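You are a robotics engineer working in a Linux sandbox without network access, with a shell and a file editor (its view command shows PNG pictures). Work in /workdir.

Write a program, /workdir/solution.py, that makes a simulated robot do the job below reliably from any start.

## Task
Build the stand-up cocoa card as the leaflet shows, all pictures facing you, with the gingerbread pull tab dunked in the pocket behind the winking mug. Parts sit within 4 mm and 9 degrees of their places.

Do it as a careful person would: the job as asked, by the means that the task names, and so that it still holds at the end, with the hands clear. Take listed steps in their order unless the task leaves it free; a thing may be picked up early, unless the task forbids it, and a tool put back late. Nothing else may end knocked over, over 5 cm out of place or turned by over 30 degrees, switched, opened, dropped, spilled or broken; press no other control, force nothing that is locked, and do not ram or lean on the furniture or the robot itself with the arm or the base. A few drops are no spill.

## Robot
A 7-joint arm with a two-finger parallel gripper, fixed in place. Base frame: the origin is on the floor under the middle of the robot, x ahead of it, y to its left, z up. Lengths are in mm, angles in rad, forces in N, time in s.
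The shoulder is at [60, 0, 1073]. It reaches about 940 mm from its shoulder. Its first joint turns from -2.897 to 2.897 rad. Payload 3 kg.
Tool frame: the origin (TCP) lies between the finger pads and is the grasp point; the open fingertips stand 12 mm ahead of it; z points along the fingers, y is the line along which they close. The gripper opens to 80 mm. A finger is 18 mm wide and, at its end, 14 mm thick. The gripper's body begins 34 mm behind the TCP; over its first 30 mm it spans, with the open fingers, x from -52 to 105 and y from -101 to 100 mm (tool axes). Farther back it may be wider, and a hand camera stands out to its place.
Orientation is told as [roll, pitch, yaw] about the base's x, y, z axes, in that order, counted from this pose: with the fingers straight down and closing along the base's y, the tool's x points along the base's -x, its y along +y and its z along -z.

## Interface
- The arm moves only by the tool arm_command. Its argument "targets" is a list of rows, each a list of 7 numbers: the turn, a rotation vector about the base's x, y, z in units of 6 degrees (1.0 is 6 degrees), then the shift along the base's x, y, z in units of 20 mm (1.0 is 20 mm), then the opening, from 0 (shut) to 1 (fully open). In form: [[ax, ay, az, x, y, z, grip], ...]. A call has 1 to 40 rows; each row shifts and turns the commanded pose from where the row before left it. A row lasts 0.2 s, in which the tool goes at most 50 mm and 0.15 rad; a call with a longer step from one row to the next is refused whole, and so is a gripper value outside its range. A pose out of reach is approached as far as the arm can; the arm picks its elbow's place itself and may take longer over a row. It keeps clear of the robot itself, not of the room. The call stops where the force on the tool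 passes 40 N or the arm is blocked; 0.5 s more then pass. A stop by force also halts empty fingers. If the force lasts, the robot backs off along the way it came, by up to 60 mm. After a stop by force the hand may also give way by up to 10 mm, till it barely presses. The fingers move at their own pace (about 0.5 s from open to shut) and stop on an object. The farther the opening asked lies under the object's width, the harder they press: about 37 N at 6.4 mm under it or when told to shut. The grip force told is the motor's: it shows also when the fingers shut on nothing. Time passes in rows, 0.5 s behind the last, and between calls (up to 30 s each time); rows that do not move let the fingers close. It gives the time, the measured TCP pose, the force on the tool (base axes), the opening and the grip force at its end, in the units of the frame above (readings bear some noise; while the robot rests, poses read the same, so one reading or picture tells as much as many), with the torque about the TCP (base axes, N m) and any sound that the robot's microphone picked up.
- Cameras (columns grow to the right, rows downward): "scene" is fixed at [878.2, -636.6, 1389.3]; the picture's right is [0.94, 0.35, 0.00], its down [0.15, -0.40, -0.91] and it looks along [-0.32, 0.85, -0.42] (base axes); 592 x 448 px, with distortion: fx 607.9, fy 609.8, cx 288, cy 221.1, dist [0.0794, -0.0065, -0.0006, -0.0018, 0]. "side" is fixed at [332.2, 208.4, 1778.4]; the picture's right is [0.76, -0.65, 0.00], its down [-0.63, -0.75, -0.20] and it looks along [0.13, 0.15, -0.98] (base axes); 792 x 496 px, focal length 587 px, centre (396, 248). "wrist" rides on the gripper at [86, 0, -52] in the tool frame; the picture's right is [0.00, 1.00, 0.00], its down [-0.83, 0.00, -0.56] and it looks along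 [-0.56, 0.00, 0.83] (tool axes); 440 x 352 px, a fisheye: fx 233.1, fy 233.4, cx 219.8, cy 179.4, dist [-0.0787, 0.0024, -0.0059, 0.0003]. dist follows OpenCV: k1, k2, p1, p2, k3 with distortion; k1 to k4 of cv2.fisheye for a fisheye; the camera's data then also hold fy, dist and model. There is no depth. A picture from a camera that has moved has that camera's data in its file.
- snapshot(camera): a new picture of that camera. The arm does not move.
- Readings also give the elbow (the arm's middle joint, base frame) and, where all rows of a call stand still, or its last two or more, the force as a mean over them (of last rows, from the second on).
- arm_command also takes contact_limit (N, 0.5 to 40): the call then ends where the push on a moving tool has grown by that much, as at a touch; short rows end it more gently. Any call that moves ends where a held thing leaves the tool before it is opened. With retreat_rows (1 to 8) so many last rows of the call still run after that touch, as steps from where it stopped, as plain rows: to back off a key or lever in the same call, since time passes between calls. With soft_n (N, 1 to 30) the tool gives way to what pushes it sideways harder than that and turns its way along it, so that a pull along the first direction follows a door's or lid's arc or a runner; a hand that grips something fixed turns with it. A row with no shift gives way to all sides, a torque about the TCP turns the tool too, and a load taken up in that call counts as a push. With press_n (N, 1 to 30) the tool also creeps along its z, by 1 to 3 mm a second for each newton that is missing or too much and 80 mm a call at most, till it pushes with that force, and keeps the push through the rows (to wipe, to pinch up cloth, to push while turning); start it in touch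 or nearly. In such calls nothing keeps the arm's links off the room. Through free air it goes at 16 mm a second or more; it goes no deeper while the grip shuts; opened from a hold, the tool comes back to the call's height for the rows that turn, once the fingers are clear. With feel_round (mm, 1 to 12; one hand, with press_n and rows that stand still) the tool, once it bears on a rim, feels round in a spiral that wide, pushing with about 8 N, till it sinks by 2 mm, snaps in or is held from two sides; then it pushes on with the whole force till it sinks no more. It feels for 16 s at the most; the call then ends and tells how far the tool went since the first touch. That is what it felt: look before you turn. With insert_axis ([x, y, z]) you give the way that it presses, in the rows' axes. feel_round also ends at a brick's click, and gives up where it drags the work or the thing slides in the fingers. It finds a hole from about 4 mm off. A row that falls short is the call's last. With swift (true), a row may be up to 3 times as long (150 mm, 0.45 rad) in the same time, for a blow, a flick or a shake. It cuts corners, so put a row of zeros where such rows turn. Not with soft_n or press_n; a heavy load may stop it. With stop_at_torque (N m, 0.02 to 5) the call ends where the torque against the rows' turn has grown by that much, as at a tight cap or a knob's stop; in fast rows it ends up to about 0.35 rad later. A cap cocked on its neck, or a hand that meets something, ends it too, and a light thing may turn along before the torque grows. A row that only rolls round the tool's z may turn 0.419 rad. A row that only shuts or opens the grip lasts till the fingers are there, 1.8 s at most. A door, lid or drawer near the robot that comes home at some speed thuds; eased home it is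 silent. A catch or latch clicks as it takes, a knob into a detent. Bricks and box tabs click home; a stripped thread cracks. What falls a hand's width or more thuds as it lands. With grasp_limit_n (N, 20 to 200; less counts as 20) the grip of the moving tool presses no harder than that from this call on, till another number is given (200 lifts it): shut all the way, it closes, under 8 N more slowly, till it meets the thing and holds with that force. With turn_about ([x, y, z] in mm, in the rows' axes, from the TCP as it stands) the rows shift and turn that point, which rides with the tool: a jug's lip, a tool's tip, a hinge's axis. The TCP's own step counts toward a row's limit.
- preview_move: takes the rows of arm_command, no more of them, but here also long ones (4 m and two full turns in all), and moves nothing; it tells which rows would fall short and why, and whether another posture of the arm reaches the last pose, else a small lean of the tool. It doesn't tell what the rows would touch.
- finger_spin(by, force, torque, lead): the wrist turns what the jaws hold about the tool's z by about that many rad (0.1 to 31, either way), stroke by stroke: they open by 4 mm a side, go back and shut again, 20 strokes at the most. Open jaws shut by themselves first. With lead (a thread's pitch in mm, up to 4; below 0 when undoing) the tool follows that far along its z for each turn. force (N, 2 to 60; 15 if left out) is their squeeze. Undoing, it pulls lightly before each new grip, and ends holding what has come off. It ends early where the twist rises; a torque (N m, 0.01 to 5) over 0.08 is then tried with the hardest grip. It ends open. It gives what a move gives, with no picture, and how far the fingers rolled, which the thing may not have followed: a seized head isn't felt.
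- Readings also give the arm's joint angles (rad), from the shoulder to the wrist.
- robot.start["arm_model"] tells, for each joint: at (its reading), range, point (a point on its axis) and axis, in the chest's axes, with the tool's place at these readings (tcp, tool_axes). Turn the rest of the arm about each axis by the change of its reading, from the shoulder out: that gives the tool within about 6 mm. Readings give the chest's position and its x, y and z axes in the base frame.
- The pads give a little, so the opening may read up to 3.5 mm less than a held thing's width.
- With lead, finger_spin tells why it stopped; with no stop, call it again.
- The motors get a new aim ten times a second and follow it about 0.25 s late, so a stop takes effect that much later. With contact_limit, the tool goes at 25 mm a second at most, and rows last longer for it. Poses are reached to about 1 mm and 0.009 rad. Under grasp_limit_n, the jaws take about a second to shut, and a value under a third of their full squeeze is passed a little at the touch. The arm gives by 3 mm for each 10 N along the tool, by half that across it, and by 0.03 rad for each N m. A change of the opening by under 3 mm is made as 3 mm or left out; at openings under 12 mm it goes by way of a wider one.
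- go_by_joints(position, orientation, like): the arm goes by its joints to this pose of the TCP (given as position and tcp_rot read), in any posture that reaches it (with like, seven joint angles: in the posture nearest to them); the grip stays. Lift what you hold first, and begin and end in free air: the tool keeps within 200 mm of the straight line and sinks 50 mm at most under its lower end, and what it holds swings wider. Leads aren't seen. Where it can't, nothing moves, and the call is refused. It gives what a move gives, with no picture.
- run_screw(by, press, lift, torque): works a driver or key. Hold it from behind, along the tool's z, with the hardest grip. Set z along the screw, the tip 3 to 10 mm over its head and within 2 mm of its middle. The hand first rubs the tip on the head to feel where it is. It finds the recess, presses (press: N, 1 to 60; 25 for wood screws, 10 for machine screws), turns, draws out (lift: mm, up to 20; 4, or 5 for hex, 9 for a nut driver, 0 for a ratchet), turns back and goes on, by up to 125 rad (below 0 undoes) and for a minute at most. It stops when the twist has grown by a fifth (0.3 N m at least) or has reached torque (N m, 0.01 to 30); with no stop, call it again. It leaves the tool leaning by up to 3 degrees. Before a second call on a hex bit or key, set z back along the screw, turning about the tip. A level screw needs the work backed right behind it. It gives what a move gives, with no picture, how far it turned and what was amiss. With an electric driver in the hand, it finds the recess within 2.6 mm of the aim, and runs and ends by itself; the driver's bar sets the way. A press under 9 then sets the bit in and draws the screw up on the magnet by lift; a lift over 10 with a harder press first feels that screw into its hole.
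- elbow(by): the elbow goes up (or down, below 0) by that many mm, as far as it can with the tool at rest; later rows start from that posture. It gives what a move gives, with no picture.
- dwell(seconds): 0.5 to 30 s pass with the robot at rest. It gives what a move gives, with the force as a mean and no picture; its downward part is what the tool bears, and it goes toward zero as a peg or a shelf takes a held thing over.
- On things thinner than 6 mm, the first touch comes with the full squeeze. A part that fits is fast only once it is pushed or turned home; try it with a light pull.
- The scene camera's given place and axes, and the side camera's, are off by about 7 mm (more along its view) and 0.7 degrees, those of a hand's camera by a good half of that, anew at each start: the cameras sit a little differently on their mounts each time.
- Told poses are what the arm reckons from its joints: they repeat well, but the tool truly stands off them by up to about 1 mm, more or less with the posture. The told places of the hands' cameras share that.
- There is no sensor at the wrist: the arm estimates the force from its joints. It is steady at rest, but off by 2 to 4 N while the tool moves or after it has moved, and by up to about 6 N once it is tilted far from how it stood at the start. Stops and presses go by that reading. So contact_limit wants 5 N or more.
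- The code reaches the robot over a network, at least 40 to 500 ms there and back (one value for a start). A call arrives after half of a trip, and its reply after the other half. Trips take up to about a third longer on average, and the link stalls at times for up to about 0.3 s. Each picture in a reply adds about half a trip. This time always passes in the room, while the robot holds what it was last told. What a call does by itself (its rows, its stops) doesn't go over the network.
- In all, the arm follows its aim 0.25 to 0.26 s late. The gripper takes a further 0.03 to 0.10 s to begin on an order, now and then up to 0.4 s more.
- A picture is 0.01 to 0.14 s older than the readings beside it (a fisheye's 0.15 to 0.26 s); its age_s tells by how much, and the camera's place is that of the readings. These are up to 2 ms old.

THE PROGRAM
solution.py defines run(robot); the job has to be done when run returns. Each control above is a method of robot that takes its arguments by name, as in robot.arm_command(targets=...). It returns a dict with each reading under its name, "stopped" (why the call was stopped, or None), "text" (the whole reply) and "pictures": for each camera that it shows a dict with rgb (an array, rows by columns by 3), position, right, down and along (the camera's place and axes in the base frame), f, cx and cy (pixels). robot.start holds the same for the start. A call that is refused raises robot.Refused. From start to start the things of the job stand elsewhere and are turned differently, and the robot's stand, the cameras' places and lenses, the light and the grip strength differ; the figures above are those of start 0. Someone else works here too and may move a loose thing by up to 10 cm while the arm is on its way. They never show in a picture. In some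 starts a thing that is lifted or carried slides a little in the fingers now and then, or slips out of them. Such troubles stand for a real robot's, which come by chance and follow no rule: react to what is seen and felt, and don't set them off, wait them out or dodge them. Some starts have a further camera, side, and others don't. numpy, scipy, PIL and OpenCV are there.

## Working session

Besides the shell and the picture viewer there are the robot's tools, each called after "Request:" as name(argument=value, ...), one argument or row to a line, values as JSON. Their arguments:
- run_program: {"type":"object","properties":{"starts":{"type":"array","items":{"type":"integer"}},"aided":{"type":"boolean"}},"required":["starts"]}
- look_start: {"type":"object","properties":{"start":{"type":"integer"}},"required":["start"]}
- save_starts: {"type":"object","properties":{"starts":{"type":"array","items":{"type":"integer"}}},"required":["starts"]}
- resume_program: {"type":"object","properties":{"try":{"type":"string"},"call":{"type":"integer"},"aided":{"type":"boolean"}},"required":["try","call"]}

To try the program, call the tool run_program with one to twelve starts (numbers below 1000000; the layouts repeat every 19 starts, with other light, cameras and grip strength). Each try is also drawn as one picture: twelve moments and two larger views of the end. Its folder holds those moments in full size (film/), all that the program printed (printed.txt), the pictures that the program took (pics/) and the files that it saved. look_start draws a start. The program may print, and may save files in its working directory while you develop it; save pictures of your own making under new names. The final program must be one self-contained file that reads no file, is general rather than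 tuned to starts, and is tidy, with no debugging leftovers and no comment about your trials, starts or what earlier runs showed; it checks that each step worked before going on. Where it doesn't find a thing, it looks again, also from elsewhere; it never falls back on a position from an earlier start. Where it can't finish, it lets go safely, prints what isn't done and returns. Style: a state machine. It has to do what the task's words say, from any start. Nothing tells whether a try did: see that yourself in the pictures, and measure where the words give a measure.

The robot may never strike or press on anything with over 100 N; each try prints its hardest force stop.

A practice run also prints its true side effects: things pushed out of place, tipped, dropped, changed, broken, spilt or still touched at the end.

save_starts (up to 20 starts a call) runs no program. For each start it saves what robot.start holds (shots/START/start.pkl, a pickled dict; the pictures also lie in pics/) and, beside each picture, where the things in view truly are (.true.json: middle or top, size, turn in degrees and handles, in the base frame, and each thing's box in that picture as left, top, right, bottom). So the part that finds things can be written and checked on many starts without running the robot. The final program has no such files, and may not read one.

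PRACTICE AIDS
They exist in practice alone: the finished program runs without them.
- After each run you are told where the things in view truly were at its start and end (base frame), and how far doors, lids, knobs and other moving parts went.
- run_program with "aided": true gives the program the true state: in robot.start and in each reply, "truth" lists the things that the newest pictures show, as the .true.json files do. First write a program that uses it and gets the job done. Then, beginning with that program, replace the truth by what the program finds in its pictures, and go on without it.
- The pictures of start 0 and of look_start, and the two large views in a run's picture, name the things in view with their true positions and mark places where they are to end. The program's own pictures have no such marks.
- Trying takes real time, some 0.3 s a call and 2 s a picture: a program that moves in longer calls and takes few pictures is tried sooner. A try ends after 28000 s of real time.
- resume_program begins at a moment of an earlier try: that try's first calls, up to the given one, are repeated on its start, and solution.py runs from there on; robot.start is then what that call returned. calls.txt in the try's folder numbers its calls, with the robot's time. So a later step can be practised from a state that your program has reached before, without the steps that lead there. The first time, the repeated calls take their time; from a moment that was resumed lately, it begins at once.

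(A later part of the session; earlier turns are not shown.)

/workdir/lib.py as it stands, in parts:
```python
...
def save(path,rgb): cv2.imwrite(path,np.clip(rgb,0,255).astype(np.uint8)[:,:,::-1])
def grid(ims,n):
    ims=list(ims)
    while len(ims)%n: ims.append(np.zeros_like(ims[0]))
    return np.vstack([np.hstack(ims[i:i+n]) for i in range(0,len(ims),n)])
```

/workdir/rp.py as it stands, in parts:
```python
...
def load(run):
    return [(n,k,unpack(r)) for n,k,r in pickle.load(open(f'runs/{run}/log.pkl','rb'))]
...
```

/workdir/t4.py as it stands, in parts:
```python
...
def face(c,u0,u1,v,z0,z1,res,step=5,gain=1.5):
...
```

```bash
cd /workdir && cat src/h_job.py
```

```text
# --------------------------------------------------------------------------------------------
# The job
# --------------------------------------------------------------------------------------------

class State(Enum):
    LOCATE = auto()     # find the kit
    SURVEY = auto()     # find the parts in their racks
    CHOOSE = auto()     # go on to the leaflet's next step
    TAKE = auto()       # draw the part out of where it stands
    CARRY = auto()      # bring it over its place
    PUT = auto()        # feel it into its slot or pocket
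    HANG = auto()       # hang the banner on the backdrop
    CHECK = auto()      # see whether the part sits
    SEARCH = auto()     # look for a part that isn't where it should be
    GIVE_UP = auto()    # leave the part and go on without it
    INSPECT = auto()    # look the whole card over
    DONE = auto()


class Stuck(Exception):
    """The step can't be done."""


class Astray(Exception):
    """The kit isn't where it was thought to be."""


class Slipped(Exception):
    """The part has left the fingers."""


class Job:
    def __init__(self, robot):
        self.arm = Arm(robot)
        self.sight = Sight(invert(self.arm.pose) @ View(robot.start["pictures"]["wrist"]).told)
        self.overviews = []         # the views from above that the kit was found in
        self.parts = leaflet_parts()
        self.named = {part.name: part for part in self.parts}
        self.backdrop = self.named["backdrop"]
        self.placed = []
        self.undone = {}            # why parts were given up, by their names
        self.part = self.goal = self.grip = None
        self.holding = False
        self.drift = np.zeros(6)    # how the tool truly stands off its told pose
        self.trim = np.eye(4)       # what an aim needs on top for the tool truly to get there
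        self.tries = Counter()

    def attempt(self, what, limit):
        """Counts a try at something. Gives the number of tries before it."""
        self.tries[what] += 1
        if self.tries[what] > limit:
            raise Stuck(f"{what} didn't work in {limit} tries")
        return self.tries[what] - 1

    # ---- what is where -------------------------------------------------------------------

    @property
    def here(self):
        return invert(self.sight.kit) @ self.arm.pose @ nudge(self.drift)

    @property
    def held(self):
        """The pose of the part in the fingers."""
        return self.here @ invert(self.grip.hold)

    @property
    def waiting(self):
        return [part for part in self.parts if part not in self.placed and part.name not in self.undone]

    def standing(self, *without):
        without += (self.part,) * self.holding
        return [part for part in self.parts if part.foot is not None and part not in without]

    def room(self, *without):
        return Room(self.arm, self.sight.kit, self.standing(*without))

    def holds(self, part):
        return abs(self.arm.width - part.thickness + 0.4) < 1.3

    def home(self, height, aside=(0, 0, 0)):
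        """The tool's pose with the held part so high above its goal, along its lean."""
        home = self.part.pose_at(self.goal, self.grip.put_lean)
        return shifted(home @ self.grip.hold, home[:3, 2] * height + aside)

    @property
    def left(self):
        """How far the held part still has to go down."""
        return (self.here - self.home(0))[2, 3]

    def mouth(self):
        """How far the opening that the part goes into lies off the straight way to its goal."""
        part, host = self.part, self.named.get(self.part.host)
        leading = apply(self.home(part.sunk) @ invert(self.grip.hold), (0, 0, part.lowest))
        if host is None:
            return (self.goal - leading - (0, 0.3, 0)) * (0, 1, 0)
        if part.rides:
            return (apply(host.pose, (0, 0, host.height)) - leading) * (0, 1, 0)
        return (apply(host.pose, (0, 3.5, host.pocket[1][1])) - leading) * (1, 1, 0)

    # ---- moving --------------------------------------------------------------------------

    def go(self, target, opening=None, **options):
        """Goes straight to a pose. Tells whether nothing stopped the tool."""
        arrived = self.arm.move(self.sight.kit @ target @ self.trim, opening, **options)
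        if self.holding and not self.holds(self.part):
            raise Slipped
        return arrived

    def shift(self, by, **options):
        aim = invert(self.sight.kit) @ self.arm.aim @ invert(self.trim)
        return self.go(shifted(aim, by), **options)

    def travel(self, target, opening=None, passing=False):
        """Goes over everything to a pose, or in passing only above it. The opening changes on the way."""
        self.trim, self.drift = np.eye(4), np.zeros(6)
        start = invert(self.sight.kit) @ self.arm.aim
        cargo = (self.part, self.grip.hold) if self.holding else ()
        way = self.room().way(start, target, max(self.arm.width, opening or 0), *cargo)
        for waypoint, previous in zip(way[:2] if passing else way, [start] + way):
            if np.abs(waypoint - previous).max() > 0.02 or waypoint is way[1]:
                if not self.go(waypoint, None if waypoint is way[0] else opening, rest=1):
                    raise Astray

    def align(self, target, point=(0, 0, 0)):
        """Brings a point that rides with the tool to where it is when the tool is at the target."""
        for gain in (1.0, 0.6, 0.5, 0.5):
            miss = np.abs(apply(self.here, point) - apply(target, point))
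            if (miss < (0.8, 0.4, 1.2)).all():
                break
            self.trim = blend(self.trim, invert(self.here) @ invert(self.sight.kit) @ self.arm.aim, gain)
            self.go(target, rest=1)

    def straddle(self, part, grip):
        """Lowers the open fingers round a standing part. Tells whether they met nothing."""
        tool = part.pose_at(part.foot, grip.take_lean) @ grip.hold
        hover = shifted(tool, turn("x", grip.take_lean)[:, 2] * (part.height - grip.hold[2, 3] + 22))
        self.travel(hover, taking_opening(part, grip.take_lean))
        self.note_lean(self.look(), part)
        self.align(hover)
        if not self.go(tool, pace=4, contact_limit=7):
            self.go(hover, pace=6)
            return False
        self.align(tool)
        return True

    def withdraw(self, part, grip):
        """Opens the fingers and lifts them clear of a standing part."""
        self.holding = False
        self.arm.set_grip(max(self.arm.opening, part.thickness + 9))
        self.shift((0, 0, part.height - grip.hold[2, 3] + 26), pace=8)

    def steady(self, part, lean):
        """Brings a standing part to a lean, with the fingers loosely round it."""
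        room = self.room(part)
        grip = room.plan_grip(part, part.foot)
        if grip is None or not self.straddle(part, grip):
            return
        tool = room.reachable(pose((part.pose_at(part.foot, lean) @ grip.hold)[:3, 3], self.here[:3, :3]))
        self.go(tool, pace=3, rest=1)
        self.align(tool)
        askew = abs(np.arcsin(tool[2, 1]) + np.radians(lean))
        self.arm.set_grip(part.thickness + 1.5 + 17 * askew)
        part.lean = lean
        self.withdraw(part, grip)

    def let_go(self, lean):
        """Leaves the held part at its goal, at this lean."""
        part, grip = self.part, self.grip
        self.holding = False
        part.foot, part.lean = self.goal.copy(), lean
        back = (part.pose @ grip.hold - self.home(0))[1, 3]
        if abs(back) > 0.5:
            self.arm.set_grip(part.thickness + 3.5)
            self.shift((0, back + np.sign(back), 0), pace=2, rest=1)
        self.withdraw(part, grip)

    # ---- looking -------------------------------------------------------------------------

    def look(self):
        """A view from where the tool stands, fitted to the kit."""
        blocks = [part.block(part.pose) for part in self.standing()]
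        if self.holding:
            blocks.append(self.part.block(self.held))
        view = self.arm.view()
        view.screens = grown(blocks, 2)
        u, v, _ = self.here[:3, 3]
        if not self.sight.follow(view, at_base=abs(u) < 150 and v > -100):
            raise Astray
        self.drift = view.drift
        return view

    def look_from_front(self, u, v, z):
        room = self.room()
        tool = room.reachable(hand_pose((u, v - 15, z), lean=15, yaw=-90))
        while room.hand_clearance(tool, 80) < 11:
            tool = room.reachable(shifted(tool, (0, -3, 5)))
        self.travel(tool, 80)
        return self.look()

    def look_from_above(self, part):
        """Measures how the part leans. Tells whether it was seen."""
        room = self.room()
        tool = room.reachable(hand_pose(part.foot + (-15, -8, part.height + 28)))
        while room.hand_clearance(tool, 40) < 11:
            tool = room.reachable(shifted(tool, (0, 0, 5)))
        self.travel(tool, 40)
        return self.note_lean(self.look(), part)

    def note_lean(self, view, part):
        lean = None if part.rides else measure_lean(self.sight, view, part)
        if lean is not None:
            part.lean = lean
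        if part.face is None:
            learn_face(self.sight, part)
        return lean is not None

    def misfit(self, view, part):
        """How far the part's print is off its place in a view from the front; None if not seen."""
        blocks = [other.block(other.pose) for other in self.standing(part)]
        (du, dz), score = match_face(self.sight, view, part, blocks)
        return np.hypot(du + part.foot[0] - part.place[0], dz) if score > 0.55 else None

    def sits(self, part):
        """Looks whether the part sits at its place: from the front, and if in doubt from elsewhere."""
        for u, z in ((0, 0), (-25, 15), (25, 30)):
            view = self.look_from_front(*part.foot + (u, 0, z + part.height / 2 + 65))
            misfit = self.misfit(view, part)
            if misfit is not None and misfit < 3:
                return True
            self.look_from_above(self.named[part.host] if part.rides else part)
        return False

    # ---- states --------------------------------------------------------------------------

    def locate(self):
        """Finds the kit roughly in wide views, then well from above."""
        sight, arm, first = self.sight, self.arm, not self.overviews
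        before = self.attempt("finding the kit", 8)
        if before:
            up = shifted(arm.aim, (0, 0, max(arm.robot.start["position"][2] - arm.aim[2, 3], 0)))
            arm.move(up, pace=10)
            arm.move(pose(arm.shoulder) @ pose(rotation=turn("z", 12 * (-1) ** before))
                     @ pose(-arm.shoulder) @ up, rest=1)
        views = [arm.view(camera) for camera in arm.robot.start["pictures"]]
        sight.kit, _ = search_board(views, [view.told for view in views], (400, 0), 900,
                                    np.arange(600, 901, 20), np.arange(-180, 180, 5), 10)
        self.trim, self.drift, views = np.eye(4), np.zeros(6), []
        for position, yaw in (((-190, -70, 230), -90), ((190, -90, 230), -90), ((-40, -70, 230), 0)):
            self.go(hand_pose(position, yaw=yaw), None if self.holding else 80 if yaw else 22, rest=1)
            views.append(arm.view())
        if first:
            sight.find_fingers(views)
        yaw = np.degrees(np.arctan2(sight.kit[1, 0], sight.kit[0, 0]))
        sight.kit, _ = search_board(views, [view.told @ nudge(sight.mount_error) for view in views],
                                    sight.kit[:2, 3], 60, sight.kit[2, 3] + np.arange(-60, 61, 5),
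                                    yaw + np.arange(-6, 6.1, 1.5), 4)
        if not sight.fit_kit(views, (6, 4, 3, 2), CALIBRATING if first else FINDING_AGAIN):
            return State.LOCATE
        self.overviews = views
        return State.CARRY if self.holding else State.SURVEY

    def survey(self):
        """Finds the parts that still stand in the racks."""
        def row(rack, z, offsets, back_off=0, height=112):
            u, v = np.mean(rack[:2]) + aside, np.mean(rack[2:4])
            return rack[0], rack[1], v, z, [self.look_from_front(u + du, v - back_off, height + abs(aside))
                                            for du in offsets]

        banner = self.named["banner"]
        for aside in (0, 20, -20):
            groups = [([self.backdrop], [row(BACKDROP_RACK, BACKDROP_RACK[5], [0], 65, 150)]),
                      ([part for part in self.parts if not part.long],
                       [row(rack, rack[5], (-55, 55)) for rack in CARD_RACKS]),
                      ([banner], [row(BANNER_BLADE, BANNER_BLADE[5] - banner.sunk, [0], 20)])]
            views = [view for _, rows in groups for *_, row_views in rows for view in row_views]
            for view in views:
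                view.drift = np.zeros(6)
            if not self.placed:
                self.sight.fit_kit(self.overviews + views, (5, 4, 3, 2), CALIBRATING)
            for parts, rows in groups:
                find_parts(self.sight, rows, [part for part in parts if part in self.waiting])
            if all(part.foot is not None for part in self.waiting):
                break
        if self.backdrop in self.waiting and self.backdrop.foot is not None:
            self.steady(self.backdrop, -5.0)    # leaning back, it is out of the hand's way
        return State.CHOOSE

    def choose(self):
        if not self.waiting:
            return State.INSPECT
        self.part = self.waiting[0]
        self.goal = np.array(self.part.place, float)
        if self.part.host in self.undone:
            raise Stuck(f"the {self.part.host} is missing")
        return State.SEARCH if self.part.foot is None else State.TAKE

    def take(self):
        part, host = self.part, self.named.get(self.part.host)
        self.attempt(f"taking the {part.name}", 6)
        grip = self.grip = self.room(part, part.rides and host).plan_grip(part, self.goal)
        if grip is None:
            raise Stuck("it is out of reach")
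        if not self.straddle(part, grip):
            return State.SEARCH
        self.arm.set_grip(0, grasp_limit_n=20 if part.thickness > 2 else 200)
        if not self.holds(part):
            self.withdraw(part, grip)
            return State.SEARCH
        gripped = part.pose_at(part.foot, grip.take_lean)
        grip.hold = shifted(grip.hold, (invert(gripped) @ self.here - grip.hold)[:3, 3] * (1, 0, 1))
        self.holding = True
        if self.shift(gripped[:3, 2] * (part.sunk + 8), pace=2.5, contact_limit=8):
            return State.CARRY
        self.go(gripped @ grip.hold, pace=2, contact_limit=8)
        self.withdraw(part, grip)
        part.most_lean = max(grip.take_lean - 1, min(part.most_lean, 2))
        return State.TAKE

    def carry(self):
        """Goes along the free lane rather than over the other parts, and to the base from its front."""
        over = self.home(self.part.sunk + 9, self.mouth())
        if self.part is not self.backdrop:
            for tool in (self.here, over):
                self.travel(pose((tool[0, 3], LANE, self.here[2, 3]), tool[:3, :3]), passing=True)
        self.travel(over)
        return State.HANG if self.part.rides else State.PUT

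    def put(self):
        part, grip = self.part, self.grip
        before = self.attempt(f"putting in the {part.name}", 6)
        self.look()
        aside = self.mouth() + ((0, 0, 0), (0, 0, 0), (0, -1.5, 0), (0, 1.5, 0), (2, 0, 0), (-2, 0, 0))[before]
        over = self.home(part.sunk + 9, aside)
        self.align(over, apply(invert(grip.hold), (0, 0, part.lowest)))
        self.go(self.home(-2, aside), pace=1.5, contact_limit=5)
        touch = self.left
        if touch > 0.4 * part.sunk:
            self.arm.feel_in(-(self.sight.kit @ self.held)[:3, 2])
        if self.left < max(0.65 * part.sunk, touch - 6):
            self.let_go(4.0 if part is self.backdrop else 0.0)
            return State.CHECK
        self.go(shifted(self.here, (0, 0, part.sunk + 9 - self.left)), pace=3, rest=1)
        if part.host is None:
            # It may have slid in the fingers; a touch beside the slot tells how low it hangs.
            beside = aside - (0, 6, 0)
            self.go(self.home(part.sunk + 9, beside), rest=1)
            self.go(self.home(part.sunk - 5, beside), pace=1.5, contact_limit=5)
            grip.hold = shifted(grip.hold, (0, 0, self.left - part.sunk))
            self.go(self.home(part.sunk + 9, beside), pace=3)
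        self.go(self.home(part.sunk + 9, self.mouth()), rest=1)
        return State.PUT

    def hang(self):
        """Hooks the banner's longer front over the backdrop, lets that lean on it, and lowers it."""
        part = self.part
        before = self.attempt("hanging the banner", 6)
        self.look()
        ahead, against = self.mouth() - (0, (1.5, 3, 4.5)[before % 3], 0), self.mouth() + (0, 4, 0)
        self.align(self.home(part.sunk + 9, ahead), apply(invert(self.grip.hold), (0, 0, 0)))
        self.go(self.home(9, ahead), pace=1.5, contact_limit=5)
        touch = self.left
        self.go(self.home(touch + 2.5, ahead), pace=2, rest=1)
        self.go(self.home(touch + 2.5, against), pace=2, rest=1)
        self.go(self.home(-1, against), pace=1.5, contact_limit=6)
        if self.left > max(6.5, touch - 7):
            self.go(self.home(part.sunk + 9, against), pace=4, rest=1)
            self.lean_backdrop_again()
            return State.HANG
        upright = self.home(self.left + 0.5)
        self.go(upright, pace=1.5, rest=1)
        self.align(upright)
        part.foot, self.backdrop.lean = self.goal.copy(), 0.0
        self.withdraw(part, self.grip)
        return State.CHECK

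    def lean_backdrop_again(self):
        """Draws the backdrop's top forward with the held banner, and goes back over it."""
        behind, ahead = (0, 17, 0), (0, 0, 0)
        for height, aside in ((27, behind), (14, behind), (14, ahead), (27, ahead)):
            self.go(self.home(height, aside), pace=3, contact_limit=6)
        self.backdrop.lean = 6.0
        self.go(self.home(27, self.mouth()), rest=1)

    def check(self):
        part = self.part
        self.arm.set_grip(24)
        self.note_lean(self.look(), part)
        if not self.sits(part):
            self.attempt(f"seating the {part.name}", 4)
            return State.SEARCH
        wanted = 5.0 if part is self.backdrop else 0.0
        for _ in range(3):
            if part.host or abs(np.radians(part.lean - wanted)) * part.height < 6:
                break
            self.steady(part, wanted)
            self.look_from_above(part)
        self.placed.append(part)
        return State.CHOOSE

    def search(self):
        raise Stuck("it is lost")

    def give_up(self):
        """Lays a held part down on the free middle of the board."""
        if self.holding:
            self.travel(pose((0, -130, 40)) @ self.grip.hold)
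            self.shift((0, 0, -45), pace=2, contact_limit=5)
            self.withdraw(self.part, self.grip)
            self.part.foot = None
        return State.CHOOSE if self.part else State.DONE

    def inspect(self):
        """Sets the backdrop upright and looks whether every part still sits."""
        self.part = None
        for _ in range(4):
            if self.backdrop not in self.placed:
                break
            self.look_from_above(self.backdrop)
            if abs(self.backdrop.lean) < 2:
                break
            self.steady(self.backdrop, 0.0)
        views = [self.look_from_front(u, -10, 150) for u in (-70, 0, 70)]
        for part in self.placed:
            view = min(views, key=lambda view: abs(self.sight.camera(view)[0, 3] - part.foot[0]))
            misfit = self.misfit(view, part)
            if (misfit is None or misfit > 3) and not self.sits(part):
                self.undone[part.name] = "it wasn't seen to sit at its place"
        return State.DONE

    def step(self, state):
        """Does what a state asks, and gives the next one."""
        try:
            return getattr(self, state.name.lower())()
        except Astray:
            return State.LOCATE
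        except Slipped:
            self.holding, self.part.foot = False, None
            return State.SEARCH
        except Stuck as reason:
            if state is State.LOCATE or self.part is None:
                self.undone.update({part.name: reason for part in self.waiting})
                return State.DONE
            self.undone[self.part.name] = reason
            return State.GIVE_UP

    def run(self):
        state = State.LOCATE
        while state is not State.DONE:
            state = self.step(state)
        self.leave()
        for name, reason in self.undone.items():
            print(f"Not done: the {name} ({reason}).")

    def leave(self):
        self.travel(hand_pose((0, -170, 230)), 40)


def run(robot):
    Job(robot).run()
```

```bash
cd /workdir && for f in build.py dev_trace.py dev_log.py dev_drop.py dev_shots.py ds.py mkres.py xlib.py lib.py lg.py ov2.py ends.py rp.py; do echo "=== $f"; cat $f; done; ls runs | tail -40
```

```text
=== build.py
import sys,glob
dev=sys.argv[1:] 
src=''.join(open(f).read() for f in sorted(glob.glob('/workdir/src/[a-y]_*.py')))
open('/workdir/core.py','w').write(src)
open('/workdir/solution.py','w').write(src+''.join('\n\n'+open(f).read() for f in dev))
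=== dev_trace.py
_TR=open('trace.txt','w');_pr=print
def print(*a):
    _pr(*a,file=_TR,flush=True)
    if a and str(a[0]).startswith(('Not','LOST','Trace','!')): _pr(*a)
_K=turn('z',-45)
def _true(job):
    out={}
    T=LOG.truth or []
    if 'O' not in LOG.__dict__:
        S=LOG.start.get('truth')
        if not S: return out
        ref={'gingerbread man cutout':(289.5,-150),'gingerbread girl cutout':(184.6,-150),'speech bubble cutout':(289.5,-85),'folded greeting banner':(249.7,5),'snowflake cup cutout':(-200.6,-150),'dotted mug cutout':(-338.9,-70),'cream topped mug cutout':(-188.5,-70),'marshmallow cup cutout':(-331,-150)}
        LOG.O=np.mean([np.array(t['centre'][:2]+[741])-_K@[*ref[t['name']],0] for t in S if t['name'] in ref],axis=0)
    return [(t['name'],(np.array(t['centre'])-LOG.O)@_K,t['yaw']+45,t['tilt'],np.array(t['foot_top_z'])-741,apply(invert(job.sight.kit),t['centre'])) for t in T]
def _wrap():
    look=Job.look
    def l(self):
        try: v=look(self)
        except Astray: print('! look astray',len(LOG.log)-1,LOG.agr[-1:]);raise
        p=self.part;s=''
        if p is not None and (self.holding or p.foot is not None):
            P=self.held if self.holding else p.pose
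            lo,hi=p.bounds;c=apply(P,((lo[0]+hi[0])/2,0,(hi[1]+(0 if p.rides else -9.5))/2))
            key=p.name.replace('left ','').replace('right ','')
            m=sorted([t for t in _true(self) if key in t[0]],key=lambda t:np.linalg.norm(t[1]-c))
            if m: s='%s true-est %s yaw %.0f tilt %.0f'%('HELD' if self.holding else 'stand',np.round(m[0][5]-c,1),m[0][2],m[0][3])
        LOG.looks.append((len(LOG.log)-1,v.kit,v.drift,self.sight.mount_error,p and p.name,self.holding and self.grip.hold.copy()))
        print('  #%d t%.0f'%(len(LOG.log)-1,self.arm.reading['t']),np.array(LOG.agr[-2:]),np.round(self.here[:3,3],1),s);LOG.agr.clear()
        return v
    Job.look=l
    def after(cls,n,fmt):
        f=getattr(cls,n)
        def w(self,*a,**k):
            r=f(self,*a,**k);t=fmt(self,r,*a,**k)
            if t: print(t)
            return r
        setattr(cls,n,w)
    after(Sight,'_fit',lambda s,r,*a:LOG.agr.append(r))
    after(Job,'note_lean',lambda s,r,v,p:'     lean %s %s'%(p.name,'%.1f'%p.lean if r else None))
    after(Job,'steady',lambda s,r,p,l:'   steady %s %s'%(p.name,l))
    after(Job,'go',lambda s,r,t,o=None,**k:(s.holding and k.get('contact_limit') and s.goal is not None and abs(s.here[0,3])<130) and '     push left %.1f %s at %s'%(s.left,'' if r else 'STOP',np.round(apply(s.held,(0,0,s.part.lowest))-s.goal,1)[:2]) or (not r and not s.holding and '! stopped #%d %s'%(len(LOG.log)-1,s.arm.reading['stopped'][:90])))
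    after(Arm,'feel_in',lambda s,r,w:'     feel left %.1f %s'%(LOG.job.left,(s.reading['stopped'] or 'None')[17:70]))
    mf=match_face
    def m(S,v,p,b,**k):
        r=mf(S,v,p,b,**k);print('     face',p.name,r[0],'%.2f'%r[1]);return r
    globals()['match_face']=m
    step=Job.step
    def st(self,s):
        LOG.job=self
        r=step(self,s);g=self.grip
        if s is State.TAKE and g: print('TOOK',self.part.name,np.round(g.hold[:3,3],1),'tilt %.0f'%np.degrees(np.arctan2(g.hold[2,0],g.hold[0,0])),g.take_lean,g.put_lean,'w',self.arm.width,self.arm.reading['finger_force'])
        if s is State.SURVEY: print([round(float(p.foot[0]),1) for p in self.parts if p.foot is not None],self.sight.mount_error)
        if r.name in('SEARCH','GIVE_UP','LOCATE') or r is s or s.name=='SEARCH': print('! #%d'%(len(LOG.log)-1),self.part and self.part.name,s.name,'->',r.name,np.round(self.here[:3,3]))
        return r
    Job.step=st
    leave=Job.leave
    def lv(self):
        leave(self)
        if LOG.start.get('truth'):
            self.arm.view('scene')
            B=([t[1]*(1,1,0) for t in _true(self) if 'base' in t[0]]+[0])[0]
            for t in _true(self): print('END %-16s'%t[0][:16],np.round(t[1]-B,1),*t[2:5])
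    Job.leave=lv
_wrap()
=== dev_log.py
import pickle as _pickle, traceback as _tb
np.set_printoptions(precision=2,suppress=True,linewidth=200)
class _Log:
    def __init__(s,robot):
        s._r=robot;s.looks=[];s.agr=[];s.Refused=robot.Refused;s.start=robot.start;s.log=[('start',{},s._pack(robot.start))];s.truth=robot.start.get('truth')
    def _pack(s,r):
        r=dict(r)
        if r.get('pictures'): r['pictures']={k:dict(p,rgb=cv2.imencode('.png',np.asarray(p['rgb'],np.uint8))[1].tobytes()) for k,p in r['pictures'].items()}
        return r
    def __getattr__(s,n):
        f=getattr(s._r,n)
        def g(**k):
            r=f(**k);s.log.append((n,k,s._pack(r)))
            if 'truth' in r and n=='snapshot': s.truth=r['truth']
            return r
        return g
_run=run
def run(robot):
    global LOG
    LOG=r=_Log(robot)
    try: _run(r)
    except Exception: print(_tb.format_exc())
    S=r.job.sight;_pickle.dump((S.kit,S.mount,S.mount_error,r.looks),open('cal.pkl','wb'))
    _pickle.dump(r.log,open('log.pkl','wb'))
=== dev_drop.py
import random,json
def _drops():
    carry=Job.carry
    def c(self):
        if 'rng' not in LOG.__dict__:
            LOG.rng=random.Random(int(sum(LOG.start['position'])*10)+SEED);LOG.pick=set(range(LOG.rng.randrange(3),14,3));LOG.rec=[]
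        k=self.parts.index(self.part)
        if k not in LOG.pick: return carry(self)
        LOG.pick.discard(k)
        over=self.home(self.part.sunk+9,self.mouth());h=self.here
        legs=[abs(h[1,3]-LANE),abs(h[0,3]-over[0,3]),abs(over[1,3]-LANE)] if self.part is not self.backdrop else [260]
        LOG.left=LOG.rng.uniform(0.02,0.98)*sum(legs)
        if LOG.rng.random()<ONBASE: LOG.left=sum(legs)-LOG.rng.uniform(0.02,0.7)*legs[-1]
        move=self.arm.move
        def m(target,opening=None,**kw):
            a=self.arm.aim;d=np.linalg.norm((target-a)[:2,3])
            if d<LOG.left: LOG.left-=d;return move(target,opening,**kw)
            n=int(d/35)+1;row=((target-a)[:3,3]/20/n).tolist();j=int(round(LOG.left/d*n))
            self.arm.reading=LOG.arm_command(targets=[[0,0,0]+row+[0.]]*max(j-1,0)+[[0,0,0]+row+[0.12]]*min(2,n-max(j-1,0)))
            self.arm.aim=self.arm.pose;self.arm.opening=10;self.arm.set_grip(12);self.arm.set_grip(0);raise Slipped
        self.arm.move=m
        try: return carry(self)
        finally: del self.arm.move
    Job.carry=c
_drops()
=== dev_shots.py
SEED=0;ONBASE=0.25
def _search(self):
    at=self.here[:3,3].copy();idx=[]
    for du,dv,yaw in ((-45,-45,0),(45,-45,0),(45,45,0),(-45,45,0)):
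        room=self.room();tool=hand_pose((0,0,0),tilt=20,yaw=yaw)
        tool=room.reachable(shifted(tool,np.array([at[0]+du+10,at[1]+dv,175])-(tool@self.sight.eye)[:3,3]))
        while room.hand_clearance(tool,80)<11: tool=room.reachable(shifted(tool,(0,0,5)))
        self.travel(tool,80);self.look();idx.append(len(LOG.log)-1)
    self.arm.view('scene')
    LOG.rec.append(dict(name=self.part.name,at=at,idx=idx,feet={p.name:(p.foot,p.lean,p.face) for p in self.parts},placed=[p.name for p in self.placed],truth=LOG.log[idx[0]][2]['truth']+LOG.truth))
    _pickle.dump(LOG.rec,open('rec.pkl','wb'))
    raise Stuck('lost')
Job.search=_search
Job.inspect=lambda self:State.DONE
=== ds.py
from ov2 import *
import glob,os
def cases(pattern='026_*'):
    out=[]
    for d in sorted(glob.glob('runs/'+pattern)):
        run=d[5:]
        if not os.path.exists(d+'/rec.pkl'): continue
        L=load(run)
        for r in pickle.load(open(d+'/rec.pkl','rb')):
            vs=[]
            for i in r['idx']: S,v,l=fitted(run,L,i);vs.append(v)
            parts=leaflet_parts()
            for p in parts: p.foot,p.lean,p.face=r['feet'][p.name]
            part=[p for p in parts if p.name==r['name']][0]
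            key=part.name.replace('left ','').replace('right ','')
            T=[(apply(invert(vs[0].kit),t['centre']),(t['yaw']+45+180)%360-180,t['tilt'],np.array(t['foot_top_z'])-741) for t in r['truth'] if key in t['name']]
            T=[t for t in T if t[2]>10 or 'cane' not in key] or T
            t=min(T,key=lambda t:np.linalg.norm((t[0]-r['at'])[:2]))
            out.append(dict(run=run,S=S,views=vs,parts=parts,part=part,at=r['at'],true=t,placed=r['placed']))
    return out
if __name__=='__main__':
    C=cases();pickle.dump(C,open('cases.pkl','wb'));ims=[]
    for k,c in enumerate(C):
        t=c['true'];print(k,c['run'][4:],c['part'].name,np.round(c['at']),'->',np.round(t[0]),*t[1:])
        S=c['S'];v=min(c['views'][:2],key=lambda v:np.linalg.norm((S.camera(v)[:3,3]-t[0])[:2]))
        us,vs=np.arange(-65,65,0.6)+t[0][0],np.arange(-65,65,0.6)[::-1]+t[0][1]
        im=np.clip(S.colours(v,mesh(us,vs,[t[0][2]])[:,:,0].transpose(1,0,2)),0,255).astype(np.uint8).copy()
        cv2.putText(im,str(k),(2,14),0,0.5,(255,0,255),2);ims.append(im)
    save('v/a.png',grid(ims,6))
=== mkres.py
"""mkres.py RUN exp.py : builds a solution.py for resuming, with the calibration of RUN embedded"""
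import sys,pickle,subprocess,numpy as np
kit,mount,me,looks=pickle.load(open(f'runs/{sys.argv[1]}/cal.pkl','rb'))
open('dev_res.py','w').write(f'''
KIT=np.array({kit.tolist()});MOUNT=np.array({mount.tolist()});ME=np.array({me.tolist()})
np.set_printoptions(precision=1,suppress=True,linewidth=200)
def resumed(robot):
    job=Job.__new__(Job)
    arm=job.arm=Arm.__new__(Arm);arm.robot=robot;arm.reading=robot.snapshot(camera='wrist') if 'position' not in robot.start else robot.start
    arm.aim=arm.pose;arm.opening=arm.width;arm.shoulder=np.array([60,0,1073.])
    job.sight=Sight(MOUNT);job.sight.kit=KIT;job.sight.mount_error=ME
    job.parts=leaflet_parts();job.named={{p.name:p for p in job.parts}};job.backdrop=job.named['backdrop']
    for p in job.parts: p.foot=np.array(p.place,float)
    job.placed=[];job.undone={{}};job.part=job.goal=job.grip=None;job.holding=False;job.drift=np.zeros(6);job.trim=np.eye(4);job.tries=Counter();job.overviews=[]
    return job
def truth(job,key,cam='wrist'):
    T=job.arm.robot.snapshot(camera=cam)['truth']
    for t in T:
        if key in t['name']: return np.round(apply(invert(job.sight.kit),t['centre']),1),(t['yaw']+45+180)%360-180,t['tilt'],np.array(t['foot_top_z'])-741
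def state(job):
    r=job.arm.reading
    return 't%.0f'%r['t'],np.round(job.here[:3,3],1),'F',np.array(r['contact_force'])@KIT[:3,:3],'w',r['width'],(r['stopped'] or '')[:70]
''')
subprocess.run(['python3','build.py','dev_res.py',sys.argv[2]])
=== xlib.py
class X:
    def __init__(s,robot,key):
        s.job=resumed(robot);s.arm=s.job.arm;s.robot=robot;s.key=key
        s.job.named['marshmallow cup'].foot=None;s.job.named['gingerbread man'].foot=None
    def card(s):
        t=truth(s.job,s.key);return t[0],t[1]
    def path(s,targets,pace=2.,opening=None):
        job,arm=s.job,s.arm;rows=[]
        if opening is not None: arm.opening=opening
        for t in targets:
            t=job.sight.kit@t
            swing = Rotation.from_matrix(t[:3, :3] @ arm.aim[:3, :3].T).as_rotvec();shift=(t-arm.aim)[:3,3]
            n=int(max(np.linalg.norm(shift)/pace,np.linalg.norm(swing)/0.06))+1
            rows+=[np.r_[np.degrees(swing)/6/n,shift/20/n,arm.opening/80].tolist()]*n;arm.aim=t
        while rows:
            arm.reading=s.robot.arm_command(targets=rows[:40]);rows=rows[40:]
    def stroke(s,by,twist=0,yaw=0,w=14,at=(0,0),dz=0.9,say=False):
        job=s.job;c,y=s.card();p=c[:2]+at
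        job.go(hand_pose((*p,22),yaw=yaw),w,rest=1)
        job.go(hand_pose((*p,8),yaw=yaw),pace=2,contact_limit=5);z=job.here[2,3]-dz
        job.go(hand_pose((*p,z),yaw=yaw))
        s.path([hand_pose((*(p+by),z),yaw=yaw+twist)],2.5)
        job.go(hand_pose((*(p+by),30),yaw=yaw+twist))
        c2,y2=s.card()
        if say: print('stroke',by,twist,w,'z%.1f'%z,'moved',c2-c,y2-y,'now',c2,y2)
    def bring(s,u,v,yaw):
        for k in range(5):
            c,y=s.card();e=(yaw-y+180)%360-180;by=np.array([u,v])-c[:2]
            if abs(e)<7 and abs(by[1])<1.5 and abs(by[0])<20: break
            s.stroke(by*1.15,np.clip(e*1.7,-70,70),yaw=-20,at=(0,3))
        return s.card()
=== lib.py
import numpy as np, cv2, json, pickle
from scipy.spatial.transform import Rotation as Rot
np.set_printoptions(precision=2,suppress=True,linewidth=200)
R0=np.diag([-1.,1,-1])
K=Rot.from_euler('z',-45,degrees=True).as_matrix()
def loadpic(path):
    d=json.load(open(path.replace('.png','.json')))
    d={k:(np.array(v) if isinstance(v,list) else v) for k,v in d.items()}
    d['rgb']=cv2.imread(path)[:,:,::-1].copy()
    return d
def camR(c): 
    M=np.array([c['right'],c['down'],c['along']]); u,s,vt=np.linalg.svd(M); return u@vt
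def proj(c,P):
    q=(np.asarray(P,float)-c['position'])@camR(c).T
    x,y,z=q[...,0],q[...,1],q[...,2]
    k=c.get('dist',np.zeros(5)); fy=c.get('fy',c['f'])
    if c.get('model')=='fisheye':
        r=np.hypot(x,y)+1e-12; t=np.arctan2(r,z); t2=t*t
        s=t*(1+t2*(k[0]+t2*(k[1]+t2*(k[2]+t2*k[3]))))/r
        a,b=x*s,y*s
    else:
        x=x/z;y=y/z;r2=x*x+y*y;s=1+r2*(k[0]+r2*(k[1]+r2*k[4]))
        a=x*s+2*k[2]*x*y+k[3]*(r2+2*x*x);b=y*s+k[2]*(r2+2*y*y)+2*k[3]*x*y
    return np.stack([c['f']*a+c['cx'],fy*b+c['cy']],-1)
def ray(c,px):
    px=np.asarray(px,float); k=c.get('dist',np.zeros(5)); fy=c.get('fy',c['f'])
    a=(px[...,0]-c['cx'])/c['f'];b=(px[...,1]-c['cy'])/fy
    if c.get('model')=='fisheye':
        r=np.hypot(a,b)+1e-12;t=r.copy()
        for _ in range(30):
            t2=t*t;t=np.minimum(r/(1+t2*(k[0]+t2*(k[1]+t2*(k[2]+t2*k[3])))),1.5)
        d=np.stack([a/r*np.sin(t),b/r*np.sin(t),np.cos(t)],-1)
    else:
        x,y=a.copy(),b.copy()
        for _ in range(20):
            r2=x*x+y*y;s=1+r2*(k[0]+r2*(k[1]+r2*k[4]))
            x=(a-2*k[2]*x*y-k[3]*(r2+2*x*x))/s;y=(b-k[2]*(r2+2*y*y)-2*k[3]*x*y)/s
        d=np.stack([x,y,np.ones_like(x)],-1);d/=np.linalg.norm(d,axis=-1,keepdims=True)
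    return d@camR(c)
def tri(cs,pxs):
    A=np.zeros((3,3));b=np.zeros(3)
    for c,p in zip(cs,pxs):
        d=ray(c,p);M=np.eye(3)-np.outer(d,d);A+=M;b+=M@c['position']
    return np.linalg.solve(A,b)
def warp(c,org,ex,ey,w,h,res):
    X,Y=np.meshgrid(np.arange(int(w/res))*res,np.arange(int(h/res))*res)
    P=np.asarray(org)+X[...,None]*np.asarray(ex)+Y[...,None]*np.asarray(ey)
    m=proj(c,P).astype(np.float32)
    return cv2.remap(c['rgb'],m[...,0],m[...,1],cv2.INTER_CUBIC)
def save(path,rgb): cv2.imwrite(path,np.clip(rgb,0,255).astype(np.uint8)[:,:,::-1])
def grid(ims,n):
    ims=list(ims)
    while len(ims)%n: ims.append(np.zeros_like(ims[0]))
    return np.vstack([np.hstack(ims[i:i+n]) for i in range(0,len(ims),n)])
=== lg.py
import sys
from rp import *
L=load(sys.argv[1]);a=int(sys.argv[2]);b=int(sys.argv[3]) if len(sys.argv)>3 else len(L)
kit,mount,me,looks=pickle.load(open(f'runs/{sys.argv[1]}/cal.pkl','rb'))
for i in range(a,min(b,len(L))):
    n,k,r=L[i]
    _,kit,drift,me,name,hold=[l for l in looks if l[0]<=i][-1]
    if n=='snapshot': print(i,'snap',name);continue
    T=np.array(k.get('targets',[[0]*7]))
    tool=invert(kit)@pose(r['position'],Rotation.from_euler('xyz',r['tcp_rot']).as_matrix()@np.diag([-1,1,-1.]))@nudge(drift)
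    s=''
    if hold is not False:
        p=[p for p in leaflet_parts() if p.name==name][0];P=tool@invert(hold)
        s='tab %s rot %s'%(np.round(apply(P,(0,0,p.lowest))-p.place,1),np.round(Rotation.from_matrix(P[:3,:3]).as_rotvec(degrees=True),1))
    print(i,'r%d'%len(T),'g%.0f'%(T[-1,6]*80),'d',np.round(T[:,3:6].sum(0)*20@kit[:3,:3],1),s or np.round(tool[:3,3],1),'F',np.round(np.array(r['contact_force'])@kit[:3,:3],1),'w',r['width'],(r['stopped'] or '')[8:17])
=== ov2.py
from ov import *
def looks_of(run):
    kit,mount,me,looks=pickle.load(open(f'runs/{run}/cal.pkl','rb'));return {l[0]:l for l in looks}
def fitted(run,L,i):
    S=sight_of(run);l=looks_of(run)[i];v=view_of(L,i);v.kit=S.kit=l[1];v.drift=l[2];S.mount_error=l[3];return S,v,l
def show(run,idx,box=(190,140,250,260),f=5,n=4):
    L=load(run);ims=[]
    for i in idx:
        S,v,l=fitted(run,L,i);T=()
        if l[5] is not False:
            p=[p for p in leaflet_parts() if p.name==l[4]][0];T=apply(invert(l[5]),np.vstack([p.rim()[::2]+(0,p.sheet,0),np.array([[0,-1,p.lowest],[0,1,p.lowest]])]))
        ims.append(draw(S,v,T,S.base[0],box,f))
    return grid(ims,n)
if __name__=='__main__':
    save('v/a.png',show(sys.argv[1],eval(sys.argv[2]),*map(eval,sys.argv[3:])))
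=== ends.py
import sys,re,glob,numpy as np
np.set_printoptions(precision=1,suppress=True,linewidth=200)
D={}
for f in sys.argv[1:]:
    for l in open(f+'/trace.txt'):
        m=re.match(r'END (.{16}) \[(.*?)\] (\S+) (\S+)',l)
        if m:
            p=np.array(m[2].split(),float);n=m[1]
            if abs(p[0])<110 and abs(p[1])<60 and int(m[4])<10:
                if 'cane' in n: n+='L' if p[0]<0 else 'R'
                D.setdefault(n,[]).append([*p,int(m[4])])
for n,v in D.items():
    v=np.array(v);print('%-18s'%n,len(v),'u %.1f'%v[:,0].mean(),v[:,0],'v',v[:,1],'tilt',v[:,3].astype(int))
=== rp.py
from core import *
import pickle,time
from lib import save,grid,K
np.set_printoptions(precision=2,suppress=True,linewidth=200)
def unpack(r):
    r=dict(r)
    if r.get('pictures'): r['pictures']={k:dict(p,rgb=cv2.imdecode(np.frombuffer(p['rgb'],np.uint8),1)) for k,p in r['pictures'].items()}
    return r
def load(run):
    return [(n,k,unpack(r)) for n,k,r in pickle.load(open(f'runs/{run}/log.pkl','rb'))]
def survey(run):
    L=load(run);st=L[0][2]
    class Rb: start=st
    arm=Arm(Rb);vs=[];w=80
    for n,k,r in L[1:]:
        if n=='snapshot': vs.append(View(r['pictures']['wrist'],w))
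        elif 'width' in r: w=r['width']
    views=[View(p,80) for p in st['pictures'].values()]
    S=Sight(invert(arm.pose)@View(st['pictures']['wrist']).told)
    S.kit,sc=search_board(views,[v.told for v in views],(400,0),900,np.arange(700,801,20),[-45],10)
    S.find_fingers(vs[:3])
    S.kit,sc2=search_board(vs[:3],[v.told@nudge(S.mount_error) for v in vs],S.kit[:2,3],60,S.kit[2,3]+np.arange(-60,61,5),[-45],4)
    S.fit(vs[:3],(6,4,3,2),True);S.fit(vs,(4,3,2),True)
    return S,vs
if __name__=='__main__':
    D={}
    for s in (3,9,11,13,16,2):
        t=time.time();D[s]=survey(f'007_start{s}');print(time.time()-t)
        print(np.array([v.drift for v in D[s][1]]).T)
    pickle.dump(D,open('sv.pkl','wb'))
009_start11
009_start9
010_start11
010_start13
010_start16
010_start9
011_start11
011_start13
012_start13
013_start13
014_start11
014_start13
014_start9
015_start0
015_start1
015_start2
015_start4
015_start5
015_start6
015_start7
015_start8
016_start1
017_start0
017_start11
017_start15
017_start4
018_start11
019_start11
020_start11
021_start11
022_start11
023_start11
024_start11
025_start11
026_start0
026_start10
026_start13
026_start2
026_start6
026_start8
```

View /workdir/start0/pics/000_scene.png

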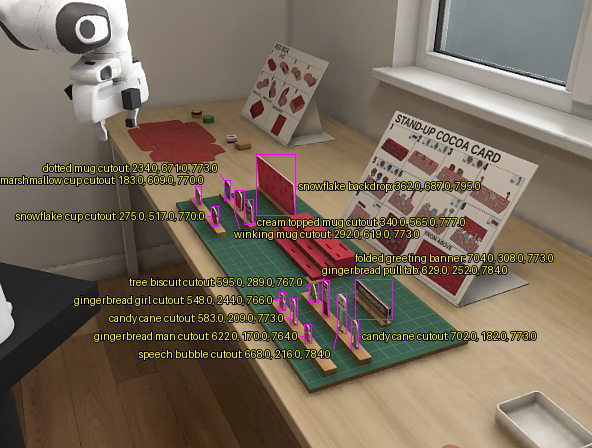

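View /workdir/v/a.png

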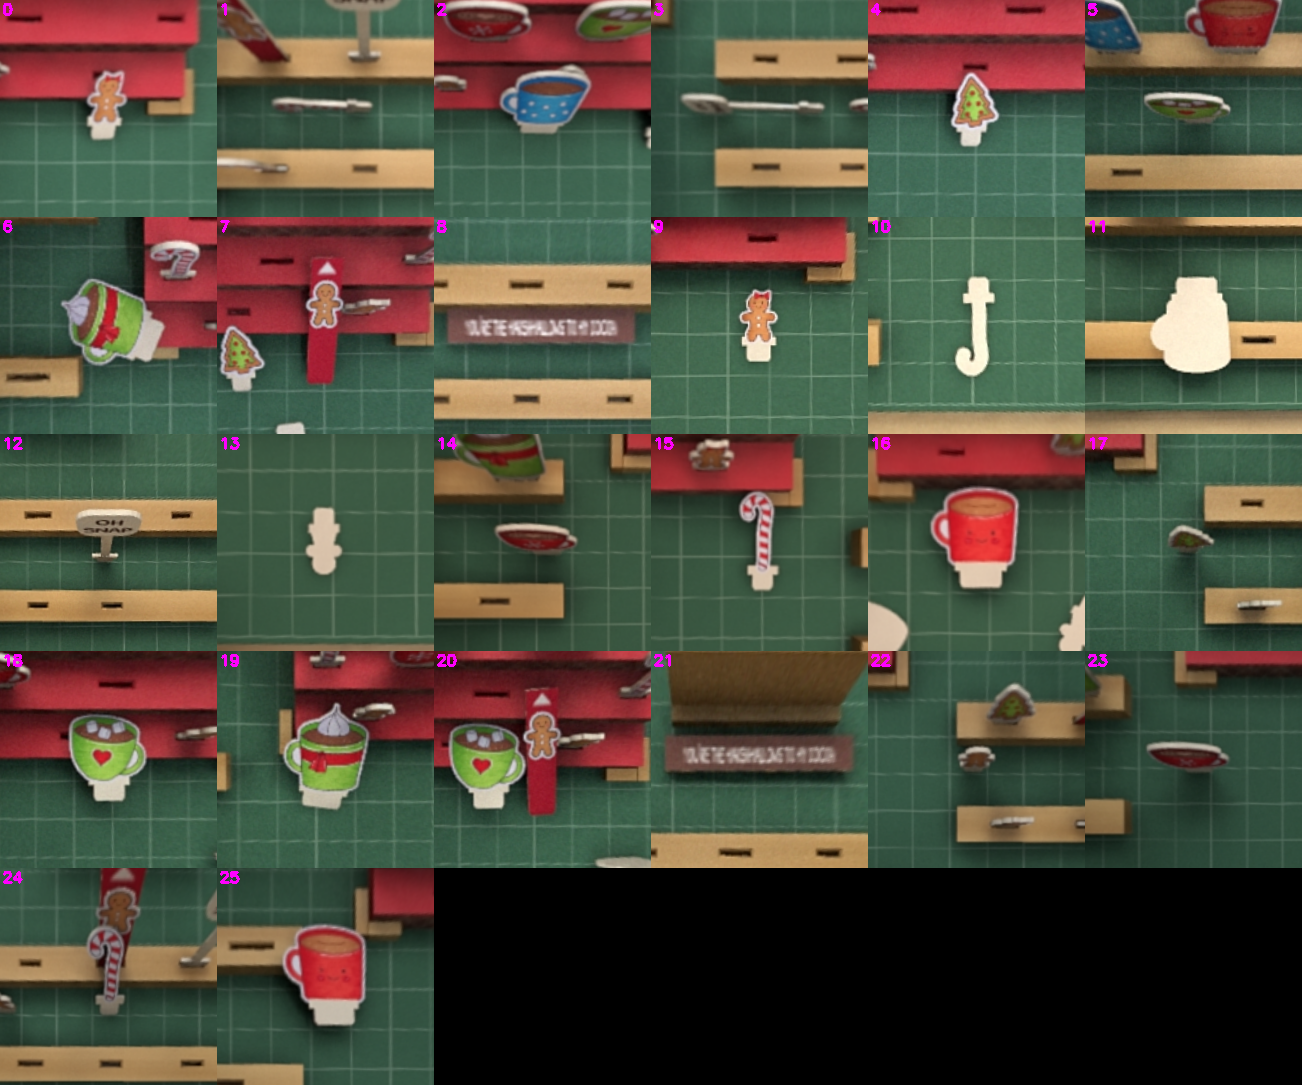

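```bash
cd /workdir && nproc && cat > t22.py <<'E'
from rp import *
C=pickle.load(open('cases.pkl','rb'))
ims=[]
for k in (7,24,14):
    c=C[k]
    for v in c['views'][:4]: ims.append(v.rgb)
save('v/a.png',grid(ims,4))
# portraits
seen={}
for c in C:
    for p in c['parts']:
        if p.face is not None and p.name not in seen: seen[p.name]=p
ims=[]
for n,p in seen.items():
    if p.long: continue
    im=np.clip(p.face[0].transpose(1,0,2)[::-1],0,255).astype(np.uint8);m=p.face[1].T[::-1]
    im=cv2.resize(im,None,fx=2,fy=2,interpolation=cv2.INTER_CUBIC)
    lo,hi=p.bounds
    pts=np.array([[(u-lo[0])*4,im.shape[0]-z*4] for u,z in p.outline],np.int32);cv2.polylines(im,[pts],True,(0,255,255),1)
    can=np.zeros((300,200,3),np.uint8);can[-im.shape[0]:,:im.shape[1]]=im;ims.append(can)
save('v/b.png',grid(ims,6))
E
python3 t22.py
```

```text
2
```

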